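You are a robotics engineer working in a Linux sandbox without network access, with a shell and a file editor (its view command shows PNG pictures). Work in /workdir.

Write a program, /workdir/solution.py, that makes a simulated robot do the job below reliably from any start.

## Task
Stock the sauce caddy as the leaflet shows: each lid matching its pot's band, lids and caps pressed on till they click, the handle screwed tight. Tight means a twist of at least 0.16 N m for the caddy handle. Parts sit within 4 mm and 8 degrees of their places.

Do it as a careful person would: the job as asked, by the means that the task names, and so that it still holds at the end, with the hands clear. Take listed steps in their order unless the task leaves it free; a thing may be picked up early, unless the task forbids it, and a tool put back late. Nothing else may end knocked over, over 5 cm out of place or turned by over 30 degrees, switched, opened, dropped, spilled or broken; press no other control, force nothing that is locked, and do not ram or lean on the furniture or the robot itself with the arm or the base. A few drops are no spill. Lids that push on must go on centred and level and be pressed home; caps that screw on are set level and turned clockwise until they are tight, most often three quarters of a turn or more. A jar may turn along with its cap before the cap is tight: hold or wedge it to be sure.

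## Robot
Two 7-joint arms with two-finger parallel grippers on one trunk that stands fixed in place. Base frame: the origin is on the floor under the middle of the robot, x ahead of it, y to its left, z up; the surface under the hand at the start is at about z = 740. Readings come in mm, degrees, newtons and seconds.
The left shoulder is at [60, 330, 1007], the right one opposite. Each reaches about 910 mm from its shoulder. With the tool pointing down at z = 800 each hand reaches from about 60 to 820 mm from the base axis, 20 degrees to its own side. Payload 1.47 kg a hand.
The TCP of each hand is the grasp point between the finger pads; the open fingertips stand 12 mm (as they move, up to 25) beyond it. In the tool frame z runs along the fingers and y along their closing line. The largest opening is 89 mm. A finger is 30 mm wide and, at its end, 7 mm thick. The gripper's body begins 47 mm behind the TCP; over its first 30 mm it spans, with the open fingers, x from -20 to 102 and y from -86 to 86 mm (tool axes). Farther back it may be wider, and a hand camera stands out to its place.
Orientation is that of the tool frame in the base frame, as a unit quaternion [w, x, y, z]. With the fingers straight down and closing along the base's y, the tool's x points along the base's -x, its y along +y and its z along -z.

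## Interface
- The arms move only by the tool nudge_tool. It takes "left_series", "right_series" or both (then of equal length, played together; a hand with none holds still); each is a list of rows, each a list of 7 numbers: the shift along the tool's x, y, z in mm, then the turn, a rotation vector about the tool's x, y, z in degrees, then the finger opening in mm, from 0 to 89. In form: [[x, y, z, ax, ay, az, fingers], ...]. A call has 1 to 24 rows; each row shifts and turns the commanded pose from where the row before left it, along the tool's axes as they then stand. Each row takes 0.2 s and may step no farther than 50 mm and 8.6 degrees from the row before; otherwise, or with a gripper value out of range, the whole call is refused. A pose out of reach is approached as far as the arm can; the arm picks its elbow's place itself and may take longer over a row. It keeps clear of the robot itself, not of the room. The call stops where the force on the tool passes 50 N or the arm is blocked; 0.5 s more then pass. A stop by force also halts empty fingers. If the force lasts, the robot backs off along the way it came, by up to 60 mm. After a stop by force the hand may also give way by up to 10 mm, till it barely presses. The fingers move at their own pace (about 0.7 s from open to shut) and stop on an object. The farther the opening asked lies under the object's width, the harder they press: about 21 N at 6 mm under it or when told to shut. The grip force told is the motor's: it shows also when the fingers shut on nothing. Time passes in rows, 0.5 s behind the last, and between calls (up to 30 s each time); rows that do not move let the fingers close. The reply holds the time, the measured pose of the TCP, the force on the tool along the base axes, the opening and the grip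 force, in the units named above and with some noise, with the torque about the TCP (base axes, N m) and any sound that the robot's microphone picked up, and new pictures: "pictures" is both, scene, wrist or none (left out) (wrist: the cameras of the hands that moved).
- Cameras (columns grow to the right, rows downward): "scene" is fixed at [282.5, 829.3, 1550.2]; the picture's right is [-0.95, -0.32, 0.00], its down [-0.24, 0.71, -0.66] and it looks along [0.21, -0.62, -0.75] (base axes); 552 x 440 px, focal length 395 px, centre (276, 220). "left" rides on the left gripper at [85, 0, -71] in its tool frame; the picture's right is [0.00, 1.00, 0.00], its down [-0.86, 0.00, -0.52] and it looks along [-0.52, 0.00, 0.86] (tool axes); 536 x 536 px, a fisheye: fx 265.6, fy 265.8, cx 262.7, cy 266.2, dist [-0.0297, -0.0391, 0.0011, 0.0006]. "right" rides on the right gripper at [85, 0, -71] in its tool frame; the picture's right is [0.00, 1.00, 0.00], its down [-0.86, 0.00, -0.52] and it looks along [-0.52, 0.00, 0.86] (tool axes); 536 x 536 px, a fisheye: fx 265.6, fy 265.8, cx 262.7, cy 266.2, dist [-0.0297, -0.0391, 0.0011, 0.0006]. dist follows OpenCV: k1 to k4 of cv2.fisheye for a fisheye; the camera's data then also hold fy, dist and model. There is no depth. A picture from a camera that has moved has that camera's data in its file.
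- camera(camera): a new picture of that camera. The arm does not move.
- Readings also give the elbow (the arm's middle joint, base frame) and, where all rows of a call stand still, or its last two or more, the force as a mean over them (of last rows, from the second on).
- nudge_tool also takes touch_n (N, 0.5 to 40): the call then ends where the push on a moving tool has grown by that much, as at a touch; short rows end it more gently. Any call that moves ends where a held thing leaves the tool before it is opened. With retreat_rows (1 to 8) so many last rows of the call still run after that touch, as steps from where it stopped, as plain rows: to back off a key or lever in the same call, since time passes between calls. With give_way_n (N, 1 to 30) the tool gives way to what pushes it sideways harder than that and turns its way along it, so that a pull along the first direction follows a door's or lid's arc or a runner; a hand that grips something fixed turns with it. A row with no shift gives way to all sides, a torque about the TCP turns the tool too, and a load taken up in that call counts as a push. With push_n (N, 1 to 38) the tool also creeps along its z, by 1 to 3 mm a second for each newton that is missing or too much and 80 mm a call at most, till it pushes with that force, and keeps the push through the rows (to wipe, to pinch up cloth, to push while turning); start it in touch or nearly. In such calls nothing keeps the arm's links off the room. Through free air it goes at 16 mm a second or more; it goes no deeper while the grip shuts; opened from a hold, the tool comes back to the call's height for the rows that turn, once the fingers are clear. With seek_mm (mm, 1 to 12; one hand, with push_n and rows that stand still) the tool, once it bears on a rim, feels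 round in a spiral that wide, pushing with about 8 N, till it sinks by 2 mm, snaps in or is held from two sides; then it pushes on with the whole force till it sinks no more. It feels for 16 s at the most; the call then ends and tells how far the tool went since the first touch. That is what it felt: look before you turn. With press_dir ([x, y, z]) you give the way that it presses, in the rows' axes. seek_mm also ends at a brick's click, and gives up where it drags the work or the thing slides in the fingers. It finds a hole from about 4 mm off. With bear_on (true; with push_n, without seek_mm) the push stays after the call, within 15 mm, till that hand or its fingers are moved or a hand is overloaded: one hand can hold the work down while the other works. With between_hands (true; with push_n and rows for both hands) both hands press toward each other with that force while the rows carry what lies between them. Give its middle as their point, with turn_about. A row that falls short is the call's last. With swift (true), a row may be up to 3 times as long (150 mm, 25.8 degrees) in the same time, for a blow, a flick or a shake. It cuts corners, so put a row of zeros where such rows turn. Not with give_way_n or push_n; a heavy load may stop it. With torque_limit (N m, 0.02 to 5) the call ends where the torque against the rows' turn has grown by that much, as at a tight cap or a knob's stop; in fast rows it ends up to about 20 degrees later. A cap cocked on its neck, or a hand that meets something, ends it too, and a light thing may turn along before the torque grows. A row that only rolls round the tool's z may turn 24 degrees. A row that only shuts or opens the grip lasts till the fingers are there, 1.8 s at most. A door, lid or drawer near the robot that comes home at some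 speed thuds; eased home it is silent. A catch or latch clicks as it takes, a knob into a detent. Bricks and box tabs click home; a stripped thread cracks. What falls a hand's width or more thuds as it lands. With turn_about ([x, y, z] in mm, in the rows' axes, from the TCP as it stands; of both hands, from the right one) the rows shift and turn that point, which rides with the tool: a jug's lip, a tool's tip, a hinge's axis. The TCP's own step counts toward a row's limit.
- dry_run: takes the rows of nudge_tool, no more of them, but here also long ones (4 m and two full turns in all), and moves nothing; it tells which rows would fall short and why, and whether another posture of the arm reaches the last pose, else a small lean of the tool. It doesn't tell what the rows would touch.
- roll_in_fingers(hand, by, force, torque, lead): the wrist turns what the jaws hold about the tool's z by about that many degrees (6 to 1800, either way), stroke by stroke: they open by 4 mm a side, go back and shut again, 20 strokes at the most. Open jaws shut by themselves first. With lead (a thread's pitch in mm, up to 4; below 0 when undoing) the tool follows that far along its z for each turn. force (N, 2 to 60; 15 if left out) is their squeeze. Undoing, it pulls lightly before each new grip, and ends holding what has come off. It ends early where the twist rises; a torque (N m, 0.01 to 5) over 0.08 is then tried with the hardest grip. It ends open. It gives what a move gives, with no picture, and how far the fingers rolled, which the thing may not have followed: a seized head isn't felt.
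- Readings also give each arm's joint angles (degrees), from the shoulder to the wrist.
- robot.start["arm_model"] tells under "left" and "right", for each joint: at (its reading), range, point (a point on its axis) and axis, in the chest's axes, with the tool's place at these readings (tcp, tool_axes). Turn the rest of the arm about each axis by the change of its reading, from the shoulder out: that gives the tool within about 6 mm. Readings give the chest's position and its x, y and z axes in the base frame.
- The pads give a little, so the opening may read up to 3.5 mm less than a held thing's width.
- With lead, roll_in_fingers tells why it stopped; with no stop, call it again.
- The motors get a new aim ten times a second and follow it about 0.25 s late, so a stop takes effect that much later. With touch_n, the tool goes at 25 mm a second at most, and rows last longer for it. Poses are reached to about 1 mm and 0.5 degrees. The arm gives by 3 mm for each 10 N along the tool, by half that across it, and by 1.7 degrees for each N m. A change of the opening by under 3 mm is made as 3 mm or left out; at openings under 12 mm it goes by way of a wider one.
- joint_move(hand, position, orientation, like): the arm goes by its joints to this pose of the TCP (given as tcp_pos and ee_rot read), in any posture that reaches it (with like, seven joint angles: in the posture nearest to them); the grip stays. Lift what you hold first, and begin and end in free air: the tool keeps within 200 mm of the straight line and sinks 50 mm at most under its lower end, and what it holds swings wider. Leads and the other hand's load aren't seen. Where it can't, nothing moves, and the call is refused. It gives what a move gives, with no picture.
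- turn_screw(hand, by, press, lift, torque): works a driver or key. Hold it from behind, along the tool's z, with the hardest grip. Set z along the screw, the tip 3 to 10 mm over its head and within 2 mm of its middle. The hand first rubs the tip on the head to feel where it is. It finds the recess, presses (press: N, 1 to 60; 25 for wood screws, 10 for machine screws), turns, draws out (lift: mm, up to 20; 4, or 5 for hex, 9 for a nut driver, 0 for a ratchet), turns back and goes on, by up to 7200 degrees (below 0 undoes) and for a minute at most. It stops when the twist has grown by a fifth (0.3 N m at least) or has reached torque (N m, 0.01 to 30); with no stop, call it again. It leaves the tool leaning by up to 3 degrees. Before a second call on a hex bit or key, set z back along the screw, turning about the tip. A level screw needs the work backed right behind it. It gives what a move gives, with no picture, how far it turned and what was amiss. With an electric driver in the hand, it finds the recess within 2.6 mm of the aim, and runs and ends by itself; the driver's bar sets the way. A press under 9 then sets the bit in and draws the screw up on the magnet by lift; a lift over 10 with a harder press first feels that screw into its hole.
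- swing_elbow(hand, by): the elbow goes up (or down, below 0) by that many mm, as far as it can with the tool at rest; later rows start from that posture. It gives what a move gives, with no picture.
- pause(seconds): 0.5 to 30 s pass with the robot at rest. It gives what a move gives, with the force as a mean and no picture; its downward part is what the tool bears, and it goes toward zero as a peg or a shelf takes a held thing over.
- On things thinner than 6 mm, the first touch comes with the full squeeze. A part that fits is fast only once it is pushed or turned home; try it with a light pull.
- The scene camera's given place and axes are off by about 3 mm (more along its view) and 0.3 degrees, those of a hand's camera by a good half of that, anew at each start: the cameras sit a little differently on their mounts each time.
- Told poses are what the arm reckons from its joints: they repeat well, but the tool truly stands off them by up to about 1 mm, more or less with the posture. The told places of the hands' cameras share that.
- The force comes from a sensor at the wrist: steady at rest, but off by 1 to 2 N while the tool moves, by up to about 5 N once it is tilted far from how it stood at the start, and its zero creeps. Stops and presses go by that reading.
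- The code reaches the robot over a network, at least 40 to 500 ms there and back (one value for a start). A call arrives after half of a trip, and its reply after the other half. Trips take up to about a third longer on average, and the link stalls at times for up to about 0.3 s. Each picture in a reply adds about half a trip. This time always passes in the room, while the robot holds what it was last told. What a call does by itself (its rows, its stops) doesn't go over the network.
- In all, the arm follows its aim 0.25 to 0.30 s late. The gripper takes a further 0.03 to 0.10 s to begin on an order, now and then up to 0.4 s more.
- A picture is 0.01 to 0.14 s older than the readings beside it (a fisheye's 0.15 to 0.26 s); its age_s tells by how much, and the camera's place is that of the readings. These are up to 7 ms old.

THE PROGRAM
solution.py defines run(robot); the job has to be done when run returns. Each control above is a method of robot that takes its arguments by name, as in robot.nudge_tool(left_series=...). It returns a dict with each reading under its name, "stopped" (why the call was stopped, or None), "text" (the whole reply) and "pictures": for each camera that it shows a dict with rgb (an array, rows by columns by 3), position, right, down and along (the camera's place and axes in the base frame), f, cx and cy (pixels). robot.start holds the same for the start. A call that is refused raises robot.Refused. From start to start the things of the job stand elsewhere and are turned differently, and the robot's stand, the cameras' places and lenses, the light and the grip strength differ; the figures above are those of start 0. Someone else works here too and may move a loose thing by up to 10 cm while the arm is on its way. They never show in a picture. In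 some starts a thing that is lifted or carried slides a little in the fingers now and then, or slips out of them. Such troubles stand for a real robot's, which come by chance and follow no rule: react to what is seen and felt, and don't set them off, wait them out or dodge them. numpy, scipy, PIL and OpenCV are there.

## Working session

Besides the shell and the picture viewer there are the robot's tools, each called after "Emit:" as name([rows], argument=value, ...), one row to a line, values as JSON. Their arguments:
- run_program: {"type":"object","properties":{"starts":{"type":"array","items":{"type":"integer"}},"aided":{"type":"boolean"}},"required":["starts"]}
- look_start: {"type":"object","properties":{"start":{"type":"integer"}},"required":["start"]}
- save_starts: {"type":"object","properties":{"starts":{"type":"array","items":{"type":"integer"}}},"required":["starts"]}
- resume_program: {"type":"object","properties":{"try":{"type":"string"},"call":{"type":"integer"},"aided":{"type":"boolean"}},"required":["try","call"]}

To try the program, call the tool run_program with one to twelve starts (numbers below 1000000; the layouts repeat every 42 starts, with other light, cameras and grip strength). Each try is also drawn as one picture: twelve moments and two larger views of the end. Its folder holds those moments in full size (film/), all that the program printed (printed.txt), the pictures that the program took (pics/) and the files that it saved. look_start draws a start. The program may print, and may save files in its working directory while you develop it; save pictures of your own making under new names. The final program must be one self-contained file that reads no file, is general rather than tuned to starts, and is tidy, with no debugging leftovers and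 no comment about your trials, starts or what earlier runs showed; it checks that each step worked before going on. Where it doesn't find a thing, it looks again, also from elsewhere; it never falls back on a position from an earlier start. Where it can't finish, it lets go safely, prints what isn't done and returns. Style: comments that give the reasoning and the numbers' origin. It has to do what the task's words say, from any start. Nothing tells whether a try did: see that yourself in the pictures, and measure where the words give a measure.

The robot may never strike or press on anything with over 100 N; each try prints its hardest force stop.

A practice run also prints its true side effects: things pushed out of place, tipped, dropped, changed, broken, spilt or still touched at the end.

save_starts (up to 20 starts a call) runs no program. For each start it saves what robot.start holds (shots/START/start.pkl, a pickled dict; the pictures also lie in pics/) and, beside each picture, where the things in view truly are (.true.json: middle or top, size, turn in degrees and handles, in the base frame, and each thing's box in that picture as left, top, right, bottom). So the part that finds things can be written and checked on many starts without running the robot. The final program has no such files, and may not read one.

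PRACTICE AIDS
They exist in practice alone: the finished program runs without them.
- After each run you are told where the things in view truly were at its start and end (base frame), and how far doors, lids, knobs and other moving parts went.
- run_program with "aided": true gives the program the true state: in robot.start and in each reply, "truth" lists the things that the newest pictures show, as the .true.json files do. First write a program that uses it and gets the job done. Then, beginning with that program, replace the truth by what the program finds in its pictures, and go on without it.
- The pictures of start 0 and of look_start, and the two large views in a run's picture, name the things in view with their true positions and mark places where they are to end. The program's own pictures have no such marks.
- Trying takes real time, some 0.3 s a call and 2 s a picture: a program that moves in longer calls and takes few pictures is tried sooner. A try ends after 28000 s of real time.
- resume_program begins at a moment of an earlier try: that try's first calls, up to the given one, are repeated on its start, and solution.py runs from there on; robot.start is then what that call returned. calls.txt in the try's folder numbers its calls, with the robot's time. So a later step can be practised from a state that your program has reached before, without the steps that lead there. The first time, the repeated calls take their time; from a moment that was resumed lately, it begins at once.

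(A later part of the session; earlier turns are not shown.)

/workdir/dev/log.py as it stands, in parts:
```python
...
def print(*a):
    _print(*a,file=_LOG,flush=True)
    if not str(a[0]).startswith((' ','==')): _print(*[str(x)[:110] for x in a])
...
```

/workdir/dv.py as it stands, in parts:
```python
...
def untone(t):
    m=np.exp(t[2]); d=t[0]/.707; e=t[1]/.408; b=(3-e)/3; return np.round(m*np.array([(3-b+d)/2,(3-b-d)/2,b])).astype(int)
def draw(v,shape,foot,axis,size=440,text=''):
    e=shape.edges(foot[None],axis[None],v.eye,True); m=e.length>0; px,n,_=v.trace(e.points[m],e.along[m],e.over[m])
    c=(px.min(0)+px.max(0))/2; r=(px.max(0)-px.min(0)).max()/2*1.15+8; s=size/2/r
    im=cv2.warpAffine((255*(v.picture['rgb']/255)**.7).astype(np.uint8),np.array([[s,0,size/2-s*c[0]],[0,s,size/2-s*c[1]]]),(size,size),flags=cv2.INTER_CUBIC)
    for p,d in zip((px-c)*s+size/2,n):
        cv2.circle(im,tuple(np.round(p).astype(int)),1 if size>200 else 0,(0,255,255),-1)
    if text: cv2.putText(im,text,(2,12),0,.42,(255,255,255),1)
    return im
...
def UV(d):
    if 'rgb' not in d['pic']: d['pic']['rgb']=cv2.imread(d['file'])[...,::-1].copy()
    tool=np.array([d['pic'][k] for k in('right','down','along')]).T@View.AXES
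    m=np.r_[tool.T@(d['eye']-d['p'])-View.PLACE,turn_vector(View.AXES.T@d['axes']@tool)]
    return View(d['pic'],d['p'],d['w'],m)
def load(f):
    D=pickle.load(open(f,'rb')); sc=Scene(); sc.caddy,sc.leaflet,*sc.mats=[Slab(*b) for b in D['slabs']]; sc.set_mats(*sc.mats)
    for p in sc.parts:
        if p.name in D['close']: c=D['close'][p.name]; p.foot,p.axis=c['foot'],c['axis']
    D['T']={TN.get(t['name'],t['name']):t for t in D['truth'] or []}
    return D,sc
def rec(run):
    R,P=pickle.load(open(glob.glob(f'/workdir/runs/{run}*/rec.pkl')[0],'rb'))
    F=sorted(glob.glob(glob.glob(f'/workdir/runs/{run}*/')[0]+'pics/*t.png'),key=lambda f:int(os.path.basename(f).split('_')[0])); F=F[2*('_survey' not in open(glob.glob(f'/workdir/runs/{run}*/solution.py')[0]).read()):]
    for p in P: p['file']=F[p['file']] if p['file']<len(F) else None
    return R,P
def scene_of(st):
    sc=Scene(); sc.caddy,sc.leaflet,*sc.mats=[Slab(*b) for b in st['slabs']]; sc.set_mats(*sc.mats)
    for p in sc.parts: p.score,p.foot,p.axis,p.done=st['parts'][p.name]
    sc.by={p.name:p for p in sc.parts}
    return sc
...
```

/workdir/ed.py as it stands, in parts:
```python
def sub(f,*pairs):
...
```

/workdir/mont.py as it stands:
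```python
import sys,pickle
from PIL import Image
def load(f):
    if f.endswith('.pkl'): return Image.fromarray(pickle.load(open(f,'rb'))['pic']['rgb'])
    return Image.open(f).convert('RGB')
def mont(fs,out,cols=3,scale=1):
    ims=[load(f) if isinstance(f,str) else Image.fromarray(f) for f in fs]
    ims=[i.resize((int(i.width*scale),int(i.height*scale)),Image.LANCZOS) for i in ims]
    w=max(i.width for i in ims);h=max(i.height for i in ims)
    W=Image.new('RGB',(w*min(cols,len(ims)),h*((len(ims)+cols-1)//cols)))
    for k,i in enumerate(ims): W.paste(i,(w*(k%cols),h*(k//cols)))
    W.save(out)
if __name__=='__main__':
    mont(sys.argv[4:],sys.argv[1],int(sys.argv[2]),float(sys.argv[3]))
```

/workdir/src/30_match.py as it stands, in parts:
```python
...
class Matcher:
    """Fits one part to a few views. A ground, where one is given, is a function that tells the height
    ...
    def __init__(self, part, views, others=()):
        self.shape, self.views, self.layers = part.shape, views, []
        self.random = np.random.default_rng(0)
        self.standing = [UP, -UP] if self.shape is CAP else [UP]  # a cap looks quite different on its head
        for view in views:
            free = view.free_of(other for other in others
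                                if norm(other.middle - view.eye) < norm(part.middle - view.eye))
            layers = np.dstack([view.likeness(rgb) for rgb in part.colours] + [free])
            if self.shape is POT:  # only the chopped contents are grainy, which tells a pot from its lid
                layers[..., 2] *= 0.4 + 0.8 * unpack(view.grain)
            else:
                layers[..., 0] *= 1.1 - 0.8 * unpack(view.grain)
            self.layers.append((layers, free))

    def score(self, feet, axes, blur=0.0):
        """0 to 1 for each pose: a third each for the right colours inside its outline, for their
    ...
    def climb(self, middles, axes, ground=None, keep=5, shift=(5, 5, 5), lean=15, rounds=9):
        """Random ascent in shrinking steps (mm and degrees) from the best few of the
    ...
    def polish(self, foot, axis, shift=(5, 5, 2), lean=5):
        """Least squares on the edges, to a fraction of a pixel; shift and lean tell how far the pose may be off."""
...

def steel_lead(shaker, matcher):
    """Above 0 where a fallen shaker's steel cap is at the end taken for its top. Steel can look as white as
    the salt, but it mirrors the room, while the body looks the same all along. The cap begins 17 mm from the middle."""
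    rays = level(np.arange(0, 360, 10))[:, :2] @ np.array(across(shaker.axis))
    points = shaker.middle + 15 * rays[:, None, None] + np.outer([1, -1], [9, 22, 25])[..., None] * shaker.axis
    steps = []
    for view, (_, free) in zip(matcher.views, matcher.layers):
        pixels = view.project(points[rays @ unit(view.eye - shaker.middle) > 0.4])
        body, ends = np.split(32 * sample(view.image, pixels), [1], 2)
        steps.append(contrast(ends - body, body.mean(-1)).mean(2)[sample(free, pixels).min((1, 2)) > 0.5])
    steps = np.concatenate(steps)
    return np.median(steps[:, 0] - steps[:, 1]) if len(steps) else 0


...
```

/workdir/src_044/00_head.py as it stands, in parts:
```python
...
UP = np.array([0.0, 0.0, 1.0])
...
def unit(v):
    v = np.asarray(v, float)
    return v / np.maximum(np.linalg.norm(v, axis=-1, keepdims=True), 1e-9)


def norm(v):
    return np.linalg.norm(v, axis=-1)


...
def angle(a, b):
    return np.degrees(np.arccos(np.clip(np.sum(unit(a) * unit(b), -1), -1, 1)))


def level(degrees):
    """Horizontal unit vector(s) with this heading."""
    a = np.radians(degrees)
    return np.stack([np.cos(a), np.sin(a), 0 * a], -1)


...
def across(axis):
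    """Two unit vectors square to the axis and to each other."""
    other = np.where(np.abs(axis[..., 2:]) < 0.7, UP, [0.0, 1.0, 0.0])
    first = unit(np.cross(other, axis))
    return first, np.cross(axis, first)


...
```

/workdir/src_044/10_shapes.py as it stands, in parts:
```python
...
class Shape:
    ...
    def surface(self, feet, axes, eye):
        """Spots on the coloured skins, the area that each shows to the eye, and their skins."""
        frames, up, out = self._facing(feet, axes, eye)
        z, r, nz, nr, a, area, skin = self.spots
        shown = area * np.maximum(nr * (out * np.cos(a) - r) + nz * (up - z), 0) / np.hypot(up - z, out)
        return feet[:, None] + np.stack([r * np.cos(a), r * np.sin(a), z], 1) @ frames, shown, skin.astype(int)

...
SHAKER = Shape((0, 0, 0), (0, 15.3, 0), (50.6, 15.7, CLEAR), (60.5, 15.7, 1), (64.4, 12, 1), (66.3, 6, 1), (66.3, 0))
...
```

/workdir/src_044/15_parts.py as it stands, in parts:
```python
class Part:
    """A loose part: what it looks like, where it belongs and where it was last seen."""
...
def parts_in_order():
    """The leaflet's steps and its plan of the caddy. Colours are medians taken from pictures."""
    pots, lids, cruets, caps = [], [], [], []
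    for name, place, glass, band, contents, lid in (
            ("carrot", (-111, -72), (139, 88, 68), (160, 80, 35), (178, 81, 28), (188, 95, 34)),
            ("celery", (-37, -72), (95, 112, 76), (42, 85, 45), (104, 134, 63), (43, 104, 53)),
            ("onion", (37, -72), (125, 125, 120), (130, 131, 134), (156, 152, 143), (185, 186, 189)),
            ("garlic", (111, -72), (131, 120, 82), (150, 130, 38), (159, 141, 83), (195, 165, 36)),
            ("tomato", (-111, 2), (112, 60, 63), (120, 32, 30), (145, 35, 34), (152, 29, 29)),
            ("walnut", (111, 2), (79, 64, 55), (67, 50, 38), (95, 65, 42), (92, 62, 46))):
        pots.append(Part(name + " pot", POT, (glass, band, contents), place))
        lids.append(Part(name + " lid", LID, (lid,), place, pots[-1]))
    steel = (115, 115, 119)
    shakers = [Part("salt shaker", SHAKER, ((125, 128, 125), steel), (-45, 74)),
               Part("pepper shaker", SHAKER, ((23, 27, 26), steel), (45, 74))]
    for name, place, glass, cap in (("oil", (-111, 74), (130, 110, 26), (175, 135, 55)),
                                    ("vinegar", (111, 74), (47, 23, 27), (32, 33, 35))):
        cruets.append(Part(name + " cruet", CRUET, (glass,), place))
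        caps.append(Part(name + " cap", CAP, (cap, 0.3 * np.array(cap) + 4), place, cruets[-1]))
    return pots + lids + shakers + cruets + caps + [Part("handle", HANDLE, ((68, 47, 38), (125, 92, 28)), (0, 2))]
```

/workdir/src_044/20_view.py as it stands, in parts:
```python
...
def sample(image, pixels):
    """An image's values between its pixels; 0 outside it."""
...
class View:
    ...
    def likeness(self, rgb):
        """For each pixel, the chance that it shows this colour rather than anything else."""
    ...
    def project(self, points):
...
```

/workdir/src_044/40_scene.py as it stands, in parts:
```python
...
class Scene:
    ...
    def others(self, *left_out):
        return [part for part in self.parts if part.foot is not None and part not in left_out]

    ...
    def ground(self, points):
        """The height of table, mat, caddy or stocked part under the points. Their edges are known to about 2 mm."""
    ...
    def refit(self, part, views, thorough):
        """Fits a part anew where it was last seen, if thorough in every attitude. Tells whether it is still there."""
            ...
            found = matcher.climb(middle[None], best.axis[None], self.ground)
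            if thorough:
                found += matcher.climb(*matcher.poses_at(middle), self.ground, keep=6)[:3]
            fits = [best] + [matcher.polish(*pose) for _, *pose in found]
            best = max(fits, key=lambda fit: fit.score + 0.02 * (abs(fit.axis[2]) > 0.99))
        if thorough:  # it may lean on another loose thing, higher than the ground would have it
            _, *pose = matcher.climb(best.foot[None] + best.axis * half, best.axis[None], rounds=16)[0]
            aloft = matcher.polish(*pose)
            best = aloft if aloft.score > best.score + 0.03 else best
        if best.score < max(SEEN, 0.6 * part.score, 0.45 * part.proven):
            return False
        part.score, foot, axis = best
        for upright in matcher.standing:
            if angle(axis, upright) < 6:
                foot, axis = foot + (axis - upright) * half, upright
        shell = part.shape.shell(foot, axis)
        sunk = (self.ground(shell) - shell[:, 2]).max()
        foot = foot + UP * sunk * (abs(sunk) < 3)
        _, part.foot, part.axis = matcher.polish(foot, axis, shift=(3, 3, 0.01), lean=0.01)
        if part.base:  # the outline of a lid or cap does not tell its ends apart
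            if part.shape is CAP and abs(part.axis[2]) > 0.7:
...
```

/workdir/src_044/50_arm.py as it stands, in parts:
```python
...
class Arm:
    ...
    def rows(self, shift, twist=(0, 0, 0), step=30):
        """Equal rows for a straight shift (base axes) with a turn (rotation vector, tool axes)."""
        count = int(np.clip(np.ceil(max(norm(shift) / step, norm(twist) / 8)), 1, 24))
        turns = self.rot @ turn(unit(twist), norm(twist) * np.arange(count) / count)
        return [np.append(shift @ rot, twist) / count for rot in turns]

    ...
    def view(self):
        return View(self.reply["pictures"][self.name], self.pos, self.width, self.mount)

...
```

```bash
cd /workdir && sed -n 140,200p src/20_view.py; cat > t42.py <<'E'
from dv import *
ims=[];k=0
D=[]
for run in ['045_start21','045_start33','045_start36','045_start63','045_start75','045_start840034']:
    R,P=rec(run)
    for i,r in enumerate(R):
        if r[0]=='refit' and 'shaker' in r[1] and r[5]:
            sc=scene_of(r[3]); p=sc.by[r[1]]; before=(p.foot,p.axis,p.score); p.foot,p.axis=r[4]
            if norm(p.middle-r[5]['centre'])>10: continue
            vs=[UV(P[j]) for j in r[2]]
            D.append((run,i,r,[P[j] for j in r[2]]))
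            T=[]
            for v in vs:
                pts,area,sk=SHAKER.surface(p.foot[None],p.axis[None],v.eye); m=(sk==0)&(area[0]>0.3*area[0].max())
                T.append(sample(v.tones,v.project(pts[0][m])))
            T=np.concatenate(T)
            print(run[4:],i,r[1][:4],f'tilt {angle(p.axis,UP):.0f} s {Matcher(p,vs,sc.others(p)).score(p.foot[None],p.axis[None])[0]:.2f}',[untone(np.percentile(T,q,axis=0)*[0,0,1]+np.median(T,0)*[1,1,0]).tolist() for q in (10,25,50,75,90)],np.median(T,0)[:2],T[:,:2].std(0))
pickle.dump(D,open('shk.pkl','wb'))
E
python3 t42.py | sort -k3,3 -k5,5n -s
```

```text
        off = np.sqrt(x * x + y * y) + 1e-9
        a = np.minimum(np.arctan2(off, z), 1.3)  # the lens model folds back beyond the picture's edge
        a2 = a * a
        scale = a * (1 + a2 * (k[0] + a2 * (k[1] + a2 * (k[2] + a2 * k[3])))) / off
        return np.stack([lens["cx"] + lens["f"] * scale * x, lens["cy"] + lens["fy"] * scale * y], -1)

    def free_of(self, parts):
        """The free pixels that these parts do not cover."""
        free = self.free.copy()
        for part in parts:
            outline = self.project(part.shape.shell(part.foot, part.axis))
            cv2.fillConvexPoly(free, cv2.convexHull(np.round(outline).astype(np.int32)), 0)
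        return free

    def trace(self, points, along, over):
        """Edge points in the picture, their unit normals there, and the pixels that 1 mm of edge takes."""
        pixels = self.project(points)
        normals = (self.project(points + along) - pixels)[..., ::-1] * [1, -1]
        flip = np.sign(np.sum(np.cross(along, points - self.eye) * over, -1))
        return pixels, unit(normals) * flip[..., None], norm(normals)

    def seek_edges(self, pixels, normals, reach, free, brighter=False):
        """The sharpest step in colour near each expected edge point, and a weight for it.
        `brighter` marks the points where only a step from dark to bright counts."""
        steps = np.arange(-reach - 1, reach + 1.01, 0.25)
        line = pixels[:, None] + steps[:, None] * normals[:, None]
        colours = 32 * sample(self.image, line)
        rise = colours[:, 8:] - colours[:, :-8]
        sharp = contrast(rise, colours.mean((1, 2))[:, None]) * np.where(brighter, np.sign(rise.mean(2)).T, 1).T
        sharp = cv2.GaussianBlur(sharp, (7, 1), 1.5)
        peaks = (sharp[:, 1:-1] >= sharp[:, :-2]) & (sharp[:, 1:-1] > sharp[:, 2:])
        steps = steps[5:-5]
        merit = peaks * sharp[:, 1:-1] * np.exp(-0.5 * (steps / reach) ** 2)
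        weight = np.clip((merit.max(1) - 0.03) / 0.12, 0, 1) * (sample(free, line).min(1) > 0.9)
        return pixels + steps[merit.argmax(1), None] * normals, weight
start21 19 pepp tilt 0 s 0.59 [[22, 25, 25], [22, 26, 26], [25, 29, 29], [27, 31, 31], [29, 34, 34]] [-0.12 -0.06] [0.04 0.04]
start33 19 pepp tilt 0 s 0.53 [[19, 23, 23], [22, 26, 26], [25, 31, 30], [31, 37, 37], [33, 39, 39]] [-0.13 -0.06] [0.17 0.18]
start63 19 pepp tilt 0 s 0.57 [[20, 24, 23], [22, 26, 26], [23, 28, 28], [27, 33, 32], [30, 36, 36]] [-0.13 -0.06] [0.03 0.04]
start75 19 pepp tilt 0 s 0.49 [[19, 23, 23], [23, 28, 27], [27, 32, 32], [30, 36, 35], [32, 38, 38]] [-0.12 -0.05] [0.18 0.19]
start840034 19 pepp tilt 0 s 0.57 [[19, 23, 23], [20, 24, 24], [22, 27, 27], [28, 34, 34], [31, 38, 38]] [-0.14 -0.07] [0.05 0.06]
start63 23 pepp tilt 89 s 0.35 [[31, 32, 35], [36, 38, 40], [43, 45, 48], [56, 58, 62], [132, 138, 148]] [-0.03 -0.07] [0.06 0.05]
start21 23 pepp tilt 90 s 0.29 [[25, 26, 28], [36, 37, 39], [46, 47, 50], [57, 59, 62], [78, 80, 84]] [-0.02 -0.05] [0.08 0.11]
start21 29 pepp tilt 90 s 0.22 [[25, 22, 22], [30, 26, 25], [34, 30, 29], [47, 42, 41], [88, 78, 76]] [0.09 0.08] [0.12 0.2 ]
start33 23 pepp tilt 90 s 0.21 [[31, 32, 35], [40, 42, 46], [60, 62, 68], [86, 89, 98], [113, 118, 129]] [-0.03 -0.1 ] [0.08 0.07]
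start33 29 pepp tilt 90 s 0.23 [[30, 28, 29], [37, 35, 37], [49, 45, 48], [77, 72, 75], [153, 142, 150]] [ 0.05 -0.01] [0.1  0.18]
start36 23 pepp tilt 90 s 0.41 [[25, 25, 27], [28, 28, 30], [38, 39, 42], [47, 48, 52], [122, 125, 134]] [-0.02 -0.07] [0.07 0.06]
start36 26 pepp tilt 90 s 0.43 [[24, 24, 25], [27, 27, 29], [37, 37, 40], [45, 46, 49], [85, 86, 91]] [-0.01 -0.06] [0.07 0.07]
start63 28 pepp tilt 90 s 0.35 [[32, 33, 36], [35, 37, 39], [43, 44, 47], [52, 54, 58], [148, 153, 164]] [-0.02 -0.07] [0.06 0.05]
start75 23 pepp tilt 90 s 0.42 [[32, 32, 34], [34, 34, 36], [38, 39, 41], [43, 44, 47], [57, 58, 61]] [-0.01 -0.05] [0.07 0.08]
start75 27 pepp tilt 90 s 0.21 [[28, 26, 26], [32, 29, 29], [49, 45, 44], [78, 71, 70], [111, 102, 100]] [0.06 0.05] [0.11 0.19]
start840034 23 pepp tilt 90 s 0.35 [[29, 31, 32], [33, 35, 37], [43, 46, 49], [62, 66, 69], [78, 83, 87]] [-0.04 -0.06] [0.06 0.07]
start840034 27 pepp tilt 90 s 0.09 [[27, 26, 28], [33, 31, 34], [49, 47, 52], [68, 65, 71], [144, 139, 152]] [ 0.02 -0.06] [0.11 0.24]
start36 19 pepp tilt 92 s 0.25 [[22, 21, 21], [25, 24, 24], [36, 34, 35], [59, 55, 56], [87, 82, 84]] [0.04 0.01] [0.12 0.2 ]
start21 25 pepp tilt 93 s 0.28 [[23, 25, 26], [34, 35, 37], [47, 49, 52], [85, 89, 93], [104, 109, 115]] [-0.03 -0.06] [0.09 0.11]
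start33 25 pepp tilt 93 s 0.31 [[32, 34, 37], [36, 39, 43], [62, 66, 72], [77, 82, 90], [113, 120, 132]] [-0.04 -0.1 ] [0.08 0.06]
start36 1 salt tilt 0 s 0.54 [[67, 68, 67], [82, 83, 81], [111, 112, 110], [136, 138, 135], [165, 167, 164]] [-0.01  0.01] [0.06 0.09]
start840034 1 salt tilt 0 s 0.52 [[81, 87, 82], [97, 103, 98], [129, 137, 130], [154, 164, 155], [180, 192, 182]] [-0.05  0.02] [0.05 0.1 ]
start75 9 salt tilt 88 s 0.37 [[130, 125, 129], [139, 134, 138], [191, 184, 190], [213, 205, 212], [229, 220, 227]] [ 0.03 -0.01] [0.03 0.06]
start840034 13 salt tilt 88 s 0.33 [[148, 149, 156], [166, 167, 175], [193, 194, 203], [219, 221, 230], [235, 236, 247]] [-0.   -0.04] [0.05 0.09]
start21 13 salt tilt 89 s 0.38 [[83, 83, 84], [141, 140, 143], [202, 200, 204], [223, 222, 226], [258, 256, 261]] [ 0.01 -0.01] [0.05 0.07]
start36 17 salt tilt 89 s 0.43 [[106, 103, 104], [144, 139, 141], [164, 158, 160], [177, 171, 173], [224, 216, 218]] [0.03 0.  ] [0.04 0.06]
start75 17 salt tilt 89 s 0.35 [[132, 127, 131], [143, 137, 141], [197, 189, 195], [221, 212, 218], [236, 227, 233]] [ 0.03 -0.01] [0.03 0.06]
start840034 17 salt tilt 89 s 0.34 [[62, 62, 66], [122, 122, 130], [171, 171, 182], [203, 203, 216], [215, 215, 229]] [-0.   -0.05] [0.1  0.18]
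start21 1 salt tilt 90 s 0.38 [[99, 97, 100], [140, 138, 142], [186, 183, 188], [224, 221, 227], [249, 244, 252]] [ 0.01 -0.02] [0.06 0.13]
start21 5 salt tilt 90 s 0.43 [[125, 123, 126], [149, 147, 150], [214, 212, 217], [230, 228, 232], [244, 242, 247]] [ 0.01 -0.01] [0.02 0.04]
start33 5 salt tilt 90 s 0.38 [[118, 117, 121], [170, 168, 175], [219, 217, 225], [251, 248, 258], [300, 297, 308]] [ 0.01 -0.03] [0.05 0.06]
start36 13 salt tilt 90 s 0.42 [[74, 72, 73], [108, 106, 107], [166, 163, 164], [203, 199, 201], [228, 224, 226]] [0.01 0.  ] [0.05 0.05]
start63 1 salt tilt 90 s 0.48 [[92, 91, 91], [132, 130, 130], [179, 177, 176], [213, 210, 210], [235, 232, 231]] [0.01 0.01] [0.05 0.09]
start75 13 salt tilt 90 s 0.47 [[75, 74, 75], [108, 107, 107], [181, 178, 179], [200, 197, 198], [218, 214, 216]] [0.01 0.  ] [0.06 0.05]
start21 17 salt tilt 91 s 0.42 [[90, 88, 93], [129, 126, 133], [156, 152, 161], [182, 177, 188], [194, 189, 200]] [ 0.02 -0.04] [0.04 0.08]
start33 1 salt tilt 91 s 0.38 [[110, 109, 118], [168, 167, 181], [206, 205, 222], [226, 225, 243], [246, 245, 264]] [ 0.   -0.06] [0.06 0.11]
start33 13 salt tilt 91 s 0.44 [[81, 81, 84], [105, 104, 108], [174, 173, 180], [234, 233, 242], [254, 252, 263]] [ 0.   -0.03] [0.05 0.04]
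start33 17 salt tilt 91 s 0.40 [[121, 118, 124], [143, 139, 146], [167, 162, 170], [198, 192, 202], [219, 212, 223]] [ 0.02 -0.03] [0.03 0.05]
start36 5 salt tilt 91 s 0.48 [[121, 119, 120], [148, 145, 146], [164, 161, 163], [203, 199, 201], [212, 208, 210]] [0.01 0.  ] [0.02 0.01]
start63 5 salt tilt 91 s 0.46 [[108, 107, 103], [142, 141, 136], [187, 185, 179], [205, 204, 197], [220, 218, 211]] [0.01 0.03] [0.01 0.04]
start63 13 salt tilt 91 s 0.45 [[126, 126, 124], [167, 166, 165], [188, 188, 186], [211, 210, 209], [222, 221, 219]] [0.   0.01] [0.02 0.04]
start75 1 salt tilt 91 s 0.46 [[97, 94, 96], [124, 121, 123], [170, 164, 168], [208, 202, 207], [236, 229, 234]] [ 0.02 -0.  ] [0.06 0.1 ]
start840034 5 salt tilt 91 s 0.31 [[71, 72, 75], [127, 129, 136], [182, 185, 194], [219, 222, 233], [245, 249, 261]] [-0.01 -0.05] [0.07 0.09]
start840034 9 salt tilt 91 s 0.33 [[122, 124, 136], [155, 157, 172], [177, 180, 197], [202, 205, 224], [220, 224, 245]] [-0.01 -0.08] [0.04 0.07]
start21 9 salt tilt 92 s 0.42 [[89, 87, 91], [127, 123, 129], [146, 142, 149], [180, 176, 184], [190, 185, 194]] [ 0.02 -0.03] [0.04 0.07]
start33 9 salt tilt 92 s 0.40 [[125, 121, 127], [147, 142, 149], [168, 163, 171], [197, 192, 201], [221, 215, 225]] [ 0.02 -0.03] [0.02 0.05]
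start36 9 salt tilt 92 s 0.42 [[116, 111, 112], [147, 141, 143], [172, 165, 167], [186, 178, 181], [232, 223, 225]] [0.03 0.01] [0.03 0.05]
start63 9 salt tilt 92 s 0.46 [[133, 130, 134], [143, 139, 143], [170, 165, 171], [190, 185, 191], [200, 195, 201]] [ 0.02 -0.02] [0.04 0.06]
start63 17 salt tilt 92 s 0.45 [[112, 109, 111], [138, 133, 136], [171, 166, 169], [190, 184, 188], [211, 204, 208]] [ 0.02 -0.  ] [0.03 0.05]
start75 5 salt tilt 92 s 0.47 [[132, 129, 129], [149, 146, 146], [201, 197, 198], [220, 215, 216], [232, 228, 228]] [0.01 0.01] [0.02 0.03]
```

```bash
cd /workdir; python3 - <<'E'
import glob,json,collections
C=collections.defaultdict(list)
for n in range(42):
    seen={}
    for f in glob.glob(f'shots/{n}/**/*.true.json',recursive=True):
        d=json.load(open(f)); d=d if isinstance(d,list) else d.get('things',d.get('truth',[]))
        for t in d:
            if t.get('tilt',0)>10: seen[t['name']]=t['tilt']
    for k,v in seen.items(): C[k].append((n,v))
for k,v in C.items(): print(k,len(v),v[:12])
E
```

```text
vinegar cruet 10 [(0, 90), (1, 90), (8, 90), (14, 90), (15, 90), (25, 90), (28, 90), (37, 90), (38, 80), (40, 90)]
yellow pot lid 12 [(0, 13), (3, 13), (8, 20), (9, 15), (14, 17), (17, 15), (23, 15), (24, 21), (26, 13), (29, 19), (34, 14), (35, 13)]
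red pot lid 17 [(0, 18), (3, 21), (4, 13), (5, 15), (7, 19), (10, 13), (11, 14), (14, 19), (16, 16), (20, 11), (21, 14), (24, 18)]
tomato pot 4 [(1, 90), (2, 90), (18, 90), (28, 23)]
green pot lid 20 [(1, 15), (2, 15), (4, 16), (5, 16), (8, 18), (10, 16), (12, 14), (14, 13), (15, 13), (16, 13), (18, 13), (24, 18)]
onion pot 11 [(2, 21), (7, 17), (8, 90), (10, 19), (17, 19), (20, 19), (25, 18), (31, 19), (35, 90), (36, 45), (41, 20)]
garlic pot 2 [(2, 24), (28, 18)]
orange pot lid 3 [(2, 18), (7, 16), (8, 21)]
oil cruet 7 [(3, 90), (8, 90), (11, 57), (12, 90), (20, 90), (22, 90), (38, 90)]
celery pot 8 [(4, 22), (9, 46), (15, 19), (20, 19), (21, 90), (31, 90), (32, 21), (37, 18)]
walnut pot 6 [(4, 22), (9, 21), (14, 20), (17, 20), (19, 19), (25, 21)]
white pot lid 2 [(6, 21), (15, 17)]
carrot pot 1 [(10, 20)]
small salt shaker 2 [(21, 90), (33, 90)]
small pepper shaker 2 [(36, 90), (39, 58)]
```

```bash
cd /workdir
cat ed.py; cat t13.py; python3 - <<'E'
from ed import sub
sub('30','''            layers = np.dstack([view.likeness(rgb) for rgb in part.colours] + [free])
''','''            layers = np.dstack([np.max([view.likeness(rgb) for rgb in np.reshape(shades, (-1, 3))], 0)
                                for shades in part.colours] + [free])
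''')
sub('15','''    steel = (115, 115, 119)
    shakers = [Part("salt shaker", SHAKER, ((125, 128, 125), steel), (-45, 74)),
               Part("pepper shaker", SHAKER, ((23, 27, 26), steel), (45, 74))]
''','''    steel = (115, 115, 119)  # a shaker's glossy body has two shades: standing it mirrors the mat, lying the ceiling
    shakers = [Part("salt shaker", SHAKER, ([(125, 128, 125), (180, 178, 182)], steel), (-45, 74)),
               Part("pepper shaker", SHAKER, ([(23, 27, 26), (46, 46, 49)], steel), (45, 74))]
''')
sub('40','''            best = aloft if aloft.score > best.score + 0.03 else best
''','''            best = aloft if aloft.score > best.score + 0.03 else best
        if part.shape is SHAKER and abs(best.axis[2]) < 0.9 and steel_lead(matcher, *best[1:]) < 0:
            _, *pose = matcher.climb(best.foot[None] + best.axis * half, -best.axis[None], lean=5)[0]
            best = matcher.polish(*pose)
''')
sub('30','''def steel_lead(shaker, matcher):''','''def steel_lead(matcher, foot, axis):''',
'''    rays = level(np.arange(0, 360, 10))[:, :2] @ np.array(across(shaker.axis))
    points = shaker.middle + 15 * rays[:, None, None] + np.outer([1, -1], [9, 22, 25])[..., None] * shaker.axis
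''','''    middle, rays = foot + axis * SHAKER.height / 2, level(np.arange(0, 360, 10))[:, :2] @ np.array(across(axis))
    points = middle + 15 * rays[:, None, None] + np.outer([1, -1], [9, 22, 25])[..., None] * axis
''','unit(view.eye - shaker.middle)','unit(view.eye - middle)')
E
cat > t43.py <<'E'
from dv import *
from multiprocessing import Pool
D=pickle.load(open('shk.pkl','rb'))
def f(k):
    run,i,r,P=D[k]; out=[]
    vs=[UV(d) for d in P]
    for mode in (0,1):
        sc=scene_of(r[3]); p=sc.by[r[1]]; p.proven=0.55; s0=p.score
        if mode: # as after a slip: thought upright nearby, with its old score
            c=np.array(r[5]['centre'])+[8,-6,0]; p.foot=np.append(c[:2],sc.ground(c[None])); p.axis=UP; p.score=0.55
        ok=sc.refit(p,vs,True)
        L=steel_lead(Matcher(p,vs,sc.others(p)),p.foot,p.axis)
        out.append(f"{int(ok)} s {p.score:.2f} tilt {angle(p.axis,UP):3.0f} lead {L:5.2f} err {norm(p.middle-r[5]['centre']):4.1f}")
    return f"{run[9:]:7}{i:3} {r[1][:4]} T{r[5]['tilt']:3} | "+' | '.join(out)
with Pool(6) as p: print('\n'.join(sorted(p.map(f,range(len(D))),key=lambda s:s[11:22])))
E
time python3 t43.py
```

```text
def sub(f,*pairs):
    import glob
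    p=glob.glob(f'/workdir/src/{f}*')[0] if '/' not in f else '/workdir/'+f; s=open(p).read()
    for a,b in zip(pairs[::2],pairs[1::2]):
        if isinstance(a,tuple):
            i=s.index(a[0]); j=s.index(a[1],i) if a[1] else len(s); s=s[:i]+b+s[j:]
        else:
            assert s.count(a)==1,(s.count(a),a); s=s.replace(a,b)
    open(p,'w').write(s)
# identify on old survey pictures -> lay/N.pkl (scene state) ; prints disagreement with truth
from dv import *
os.makedirs('lay',exist_ok=True)
for s in map(int,sys.argv[1:]):
    D=pickle.load(open(f'sv/{s}.pkl','rb')); vs=[SV(p) for p in D['pics']]; T={TN.get(t['name'],t['name']):t for t in D['truth']}
    sc=Scene(); t=T['sauce caddy']; sc.caddy=caddy_at(*t['centre'][:2],t['yaw']); x,y,_=sc.caddy.middle
    sc.leaflet=find_board(vs,leaflet_at,(x+220,y,0),PAPER); sc.mats=[find_board(vs,mat_at,(x-20,y+310*k,0),TEAL) for k in(1,-1)]
    sc.identify(sc.parts,vs,(x-260,y-600),(x+380,y+640))
    pickle.dump(dict(slabs=[(b.middle,b.axes,b.half) for b in [sc.caddy,sc.leaflet]+sc.mats],truth=D['truth'],close={p.name:dict(foot=p.foot,axis=p.axis) for p in sc.parts}),open(f'lay/{s}.pkl','wb'))
    print(s,[(p.name,None) if p.foot is None else (p.name,int(norm(p.middle-T[p.name]['centre'])),int(angle(p.axis,UP)),T[p.name]['tilt']) for p in sc.parts if p.foot is None or p.name in T and (norm(p.middle-T[p.name]['centre'])>8 or abs(angle(p.axis,UP)-T[p.name]['tilt'])>15)],flush=True)
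21      19 pepp T  0 | 1 s 0.59 tilt   0 lead  0.75 err  1.2 | 1 s 0.59 tilt   0 lead  0.75 err  1.2
33      19 pepp T  0 | 1 s 0.53 tilt   0 lead  0.88 err  0.2 | 1 s 0.53 tilt   0 lead  0.88 err  0.2
63      19 pepp T  0 | 1 s 0.58 tilt   0 lead  0.78 err  0.2 | 1 s 0.58 tilt   0 lead  0.78 err  0.2
75      19 pepp T  0 | 1 s 0.49 tilt   0 lead  0.93 err  0.9 | 1 s 0.49 tilt   0 lead  0.92 err  1.0
840034  19 pepp T  0 | 1 s 0.57 tilt   0 lead  0.73 err  0.2 | 1 s 0.57 tilt   0 lead  0.73 err  0.2
21      23 pepp T 90 | 1 s 0.40 tilt  91 lead  0.97 err  1.2 | 1 s 0.40 tilt  91 lead  0.97 err  1.2
21      25 pepp T 90 | 1 s 0.36 tilt  93 lead  0.89 err  1.2 | 1 s 0.36 tilt  93 lead  0.89 err  1.1
21      29 pepp T 90 | 1 s 0.30 tilt  90 lead  1.01 err  0.3 | 0 s 0.55 tilt   0 lead -0.02 err 19.9
33      23 pepp T 90 | 1 s 0.45 tilt  93 lead  0.89 err  1.1 | 1 s 0.45 tilt  93 lead  0.89 err  1.1
33      25 pepp T 90 | 1 s 0.44 tilt  93 lead  0.81 err  1.2 | 1 s 0.44 tilt  93 lead  0.81 err  1.1
33      29 pepp T 90 | 1 s 0.36 tilt  92 lead  0.73 err  1.1 | 1 s 0.36 tilt  92 lead  0.73 err  1.1
36      19 pepp T 90 | 1 s 0.38 tilt  91 lead  0.89 err  0.9 | 1 s 0.38 tilt  91 lead  0.89 err  0.9
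36      23 pepp T 90 | 1 s 0.49 tilt  90 lead  0.69 err  1.2 | 1 s 0.49 tilt  90 lead  0.69 err  1.2
36      26 pepp T 90 | 1 s 0.54 tilt  90 lead  0.73 err  1.1 | 1 s 0.54 tilt  90 lead  0.73 err  1.1
63      23 pepp T 90 | 1 s 0.47 tilt  92 lead  0.88 err  1.2 | 1 s 0.47 tilt  93 lead  0.87 err  1.5
63      28 pepp T 90 | 1 s 0.46 tilt  90 lead  0.92 err  1.6 | 1 s 0.47 tilt  91 lead  0.91 err  1.3
75      23 pepp T 90 | 1 s 0.54 tilt  90 lead  0.89 err  1.1 | 1 s 0.54 tilt  90 lead  0.89 err  1.1
75      27 pepp T 90 | 1 s 0.33 tilt  91 lead  0.46 err 14.1 | 0 s 0.55 tilt   0 lead  0.01 err 19.9
840034  23 pepp T 90 | 1 s 0.48 tilt  90 lead  0.98 err  1.2 | 1 s 0.48 tilt  90 lead  0.98 err  1.2
840034  27 pepp T 90 | 1 s 0.31 tilt  89 lead  0.95 err 14.8 | 0 s 0.55 tilt   0 lead  0.01 err 19.9
36       1 salt T  0 | 1 s 0.55 tilt   0 lead  0.23 err  0.3 | 1 s 0.55 tilt   0 lead  0.23 err  0.3
840034   1 salt T  0 | 1 s 0.52 tilt   0 lead  0.24 err  0.8 | 1 s 0.52 tilt   0 lead  0.24 err  0.7
21       1 salt T 90 | 1 s 0.44 tilt  91 lead  0.33 err  1.8 | 1 s 0.44 tilt  91 lead  0.34 err  1.8
21       5 salt T 90 | 1 s 0.51 tilt  90 lead  0.32 err  1.3 | 1 s 0.51 tilt  90 lead  0.33 err  1.3
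21       9 salt T 90 | 1 s 0.48 tilt  92 lead  0.38 err  1.7 | 1 s 0.48 tilt  92 lead  0.38 err  1.7
21      13 salt T 90 | 1 s 0.47 tilt  92 lead  0.28 err  1.1 | 1 s 0.47 tilt  92 lead  0.28 err  1.1
21      17 salt T 90 | 1 s 0.48 tilt  91 lead  0.39 err  1.7 | 1 s 0.48 tilt  91 lead  0.39 err  1.7
33       1 salt T 90 | 1 s 0.46 tilt  91 lead  0.37 err  0.9 | 1 s 0.46 tilt  91 lead  0.37 err  0.9
33       5 salt T 90 | 1 s 0.51 tilt  91 lead  0.36 err  1.3 | 1 s 0.51 tilt  91 lead  0.36 err  1.4
33       9 salt T 90 | 1 s 0.50 tilt  92 lead  0.37 err  0.9 | 1 s 0.50 tilt  92 lead  0.37 err  0.9
33      13 salt T 90 | 1 s 0.53 tilt  90 lead  0.38 err  2.1 | 1 s 0.53 tilt  90 lead  0.38 err  2.2
33      17 salt T 90 | 1 s 0.50 tilt  91 lead  0.34 err  1.5 | 1 s 0.49 tilt  91 lead  0.34 err  1.5
36       5 salt T 90 | 1 s 0.54 tilt  90 lead  0.36 err  1.7 | 1 s 0.54 tilt  91 lead  0.35 err  1.8
36       9 salt T 90 | 1 s 0.49 tilt  92 lead  0.32 err  1.3 | 1 s 0.48 tilt  91 lead  0.32 err  1.2
36      13 salt T 90 | 1 s 0.47 tilt  91 lead  0.32 err  1.5 | 1 s 0.48 tilt  91 lead  0.32 err  1.5
36      17 salt T 90 | 1 s 0.47 tilt  89 lead  0.33 err  0.9 | 1 s 0.48 tilt  89 lead  0.31 err  0.9
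63       1 salt T 90 | 1 s 0.52 tilt  91 lead  0.33 err  1.6 | 1 s 0.52 tilt  91 lead  0.33 err  1.5
63       5 salt T 90 | 1 s 0.49 tilt  91 lead  0.33 err  1.5 | 1 s 0.49 tilt  91 lead  0.33 err  1.5
63       9 salt T 90 | 1 s 0.53 tilt  91 lead  0.33 err  1.4 | 1 s 0.53 tilt  91 lead  0.33 err  1.4
63      13 salt T 90 | 1 s 0.50 tilt  91 lead  0.40 err  1.0 | 1 s 0.50 tilt  91 lead  0.40 err  1.0
63      17 salt T 90 | 1 s 0.50 tilt  92 lead  0.32 err  0.6 | 1 s 0.50 tilt  92 lead  0.32 err  0.6
75       1 salt T 90 | 1 s 0.51 tilt  91 lead  0.32 err  0.9 | 1 s 0.51 tilt  91 lead  0.32 err  0.9
75       5 salt T 90 | 1 s 0.52 tilt  92 lead  0.32 err  1.3 | 1 s 0.52 tilt  92 lead  0.32 err  1.3
75       9 salt T 90 | 1 s 0.44 tilt  88 lead  0.29 err  1.0 | 1 s 0.44 tilt  88 lead  0.29 err  0.9
75      13 salt T 90 | 1 s 0.52 tilt  91 lead  0.36 err  2.0 | 1 s 0.52 tilt  91 lead  0.36 err  2.0
75      17 salt T 90 | 1 s 0.44 tilt  89 lead  0.25 err  0.4 | 1 s 0.44 tilt  89 lead  0.26 err  0.4
840034   5 salt T 90 | 1 s 0.39 tilt  88 lead  0.32 err  1.2 | 1 s 0.39 tilt  88 lead  0.32 err  1.2
840034   9 salt T 90 | 1 s 0.41 tilt  91 lead  0.27 err  1.2 | 1 s 0.41 tilt  91 lead  0.27 err  1.2
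840034  13 salt T 90 | 1 s 0.38 tilt  88 lead  0.31 err  0.8 | 1 s 0.38 tilt  88 lead  0.31 err  0.8
840034  17 salt T 90 | 1 s 0.40 tilt  91 lead  0.25 err  1.2 | 1 s 0.40 tilt  91 lead  0.25 err  1.2
real	0m51.574s
user	1m39.157s
sys	0m2.411s
```

```bash
cd /workdir && cat > t44.py <<'E'
from dv import *
D=pickle.load(open('shk.pkl','rb')); rows=[]
for run,i,r,P in D:
    if (run[9:],i) in (('75',27),('840034',27),('21',29)):
        vs=[UV(d) for d in P]; sc=scene_of(r[3]); p=sc.by[r[1]]; f0,a0=p.foot,p.axis; sc.refit(p,vs,True)
        m=Matcher(p,vs,sc.others(p)); t=np.array(r[5]['centre']); f1=t-a0*33.15
        print(p.foot,p.axis,p.score,m.polish(f1,a0))
        row=[]
        for v,(l,_) in zip(vs,m.layers):
            row.append(draw(v,SHAKER,p.foot,p.axis,230))
            c=v.project(p.middle); s=230/110; row.append(cv2.warpAffine(np.dstack([l[...,0],l[...,0],l[...,1]]).astype(np.float32)*255,np.array([[s,0,115-s*c[0]],[0,s,115-s*c[1]]]),(230,230)).clip(0,255).astype(np.uint8))
        rows.append(np.hstack(row))
cv2.imwrite('v/a.png',np.vstack(rows)[...,::-1])
E
python3 t44.py
```

```text
[546.06   0.86 780.06] [-1.   -0.06 -0.01] 0.3046240609826169 Sighting(score=np.float64(0.30442334648616703), foot=array([546.06,   0.84, 779.88]), axis=array([-1.  , -0.06, -0.01]))
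[593.13 113.03 780.49] [ 0.05 -1.   -0.01] 0.3316562650689664 Sighting(score=np.float64(0.3168270796049349), foot=array([595.28,  61.7 , 780.45]), axis=array([-0.05,  1.  , -0.02]))
[465.2   60.34 779.3 ] [-0.11 -0.99  0.02] 0.3053870666202503 Sighting(score=np.float64(0.29179119988729235), foot=array([460.29,   9.51, 781.12]), axis=array([ 0.08,  1.  , -0.03]))
```

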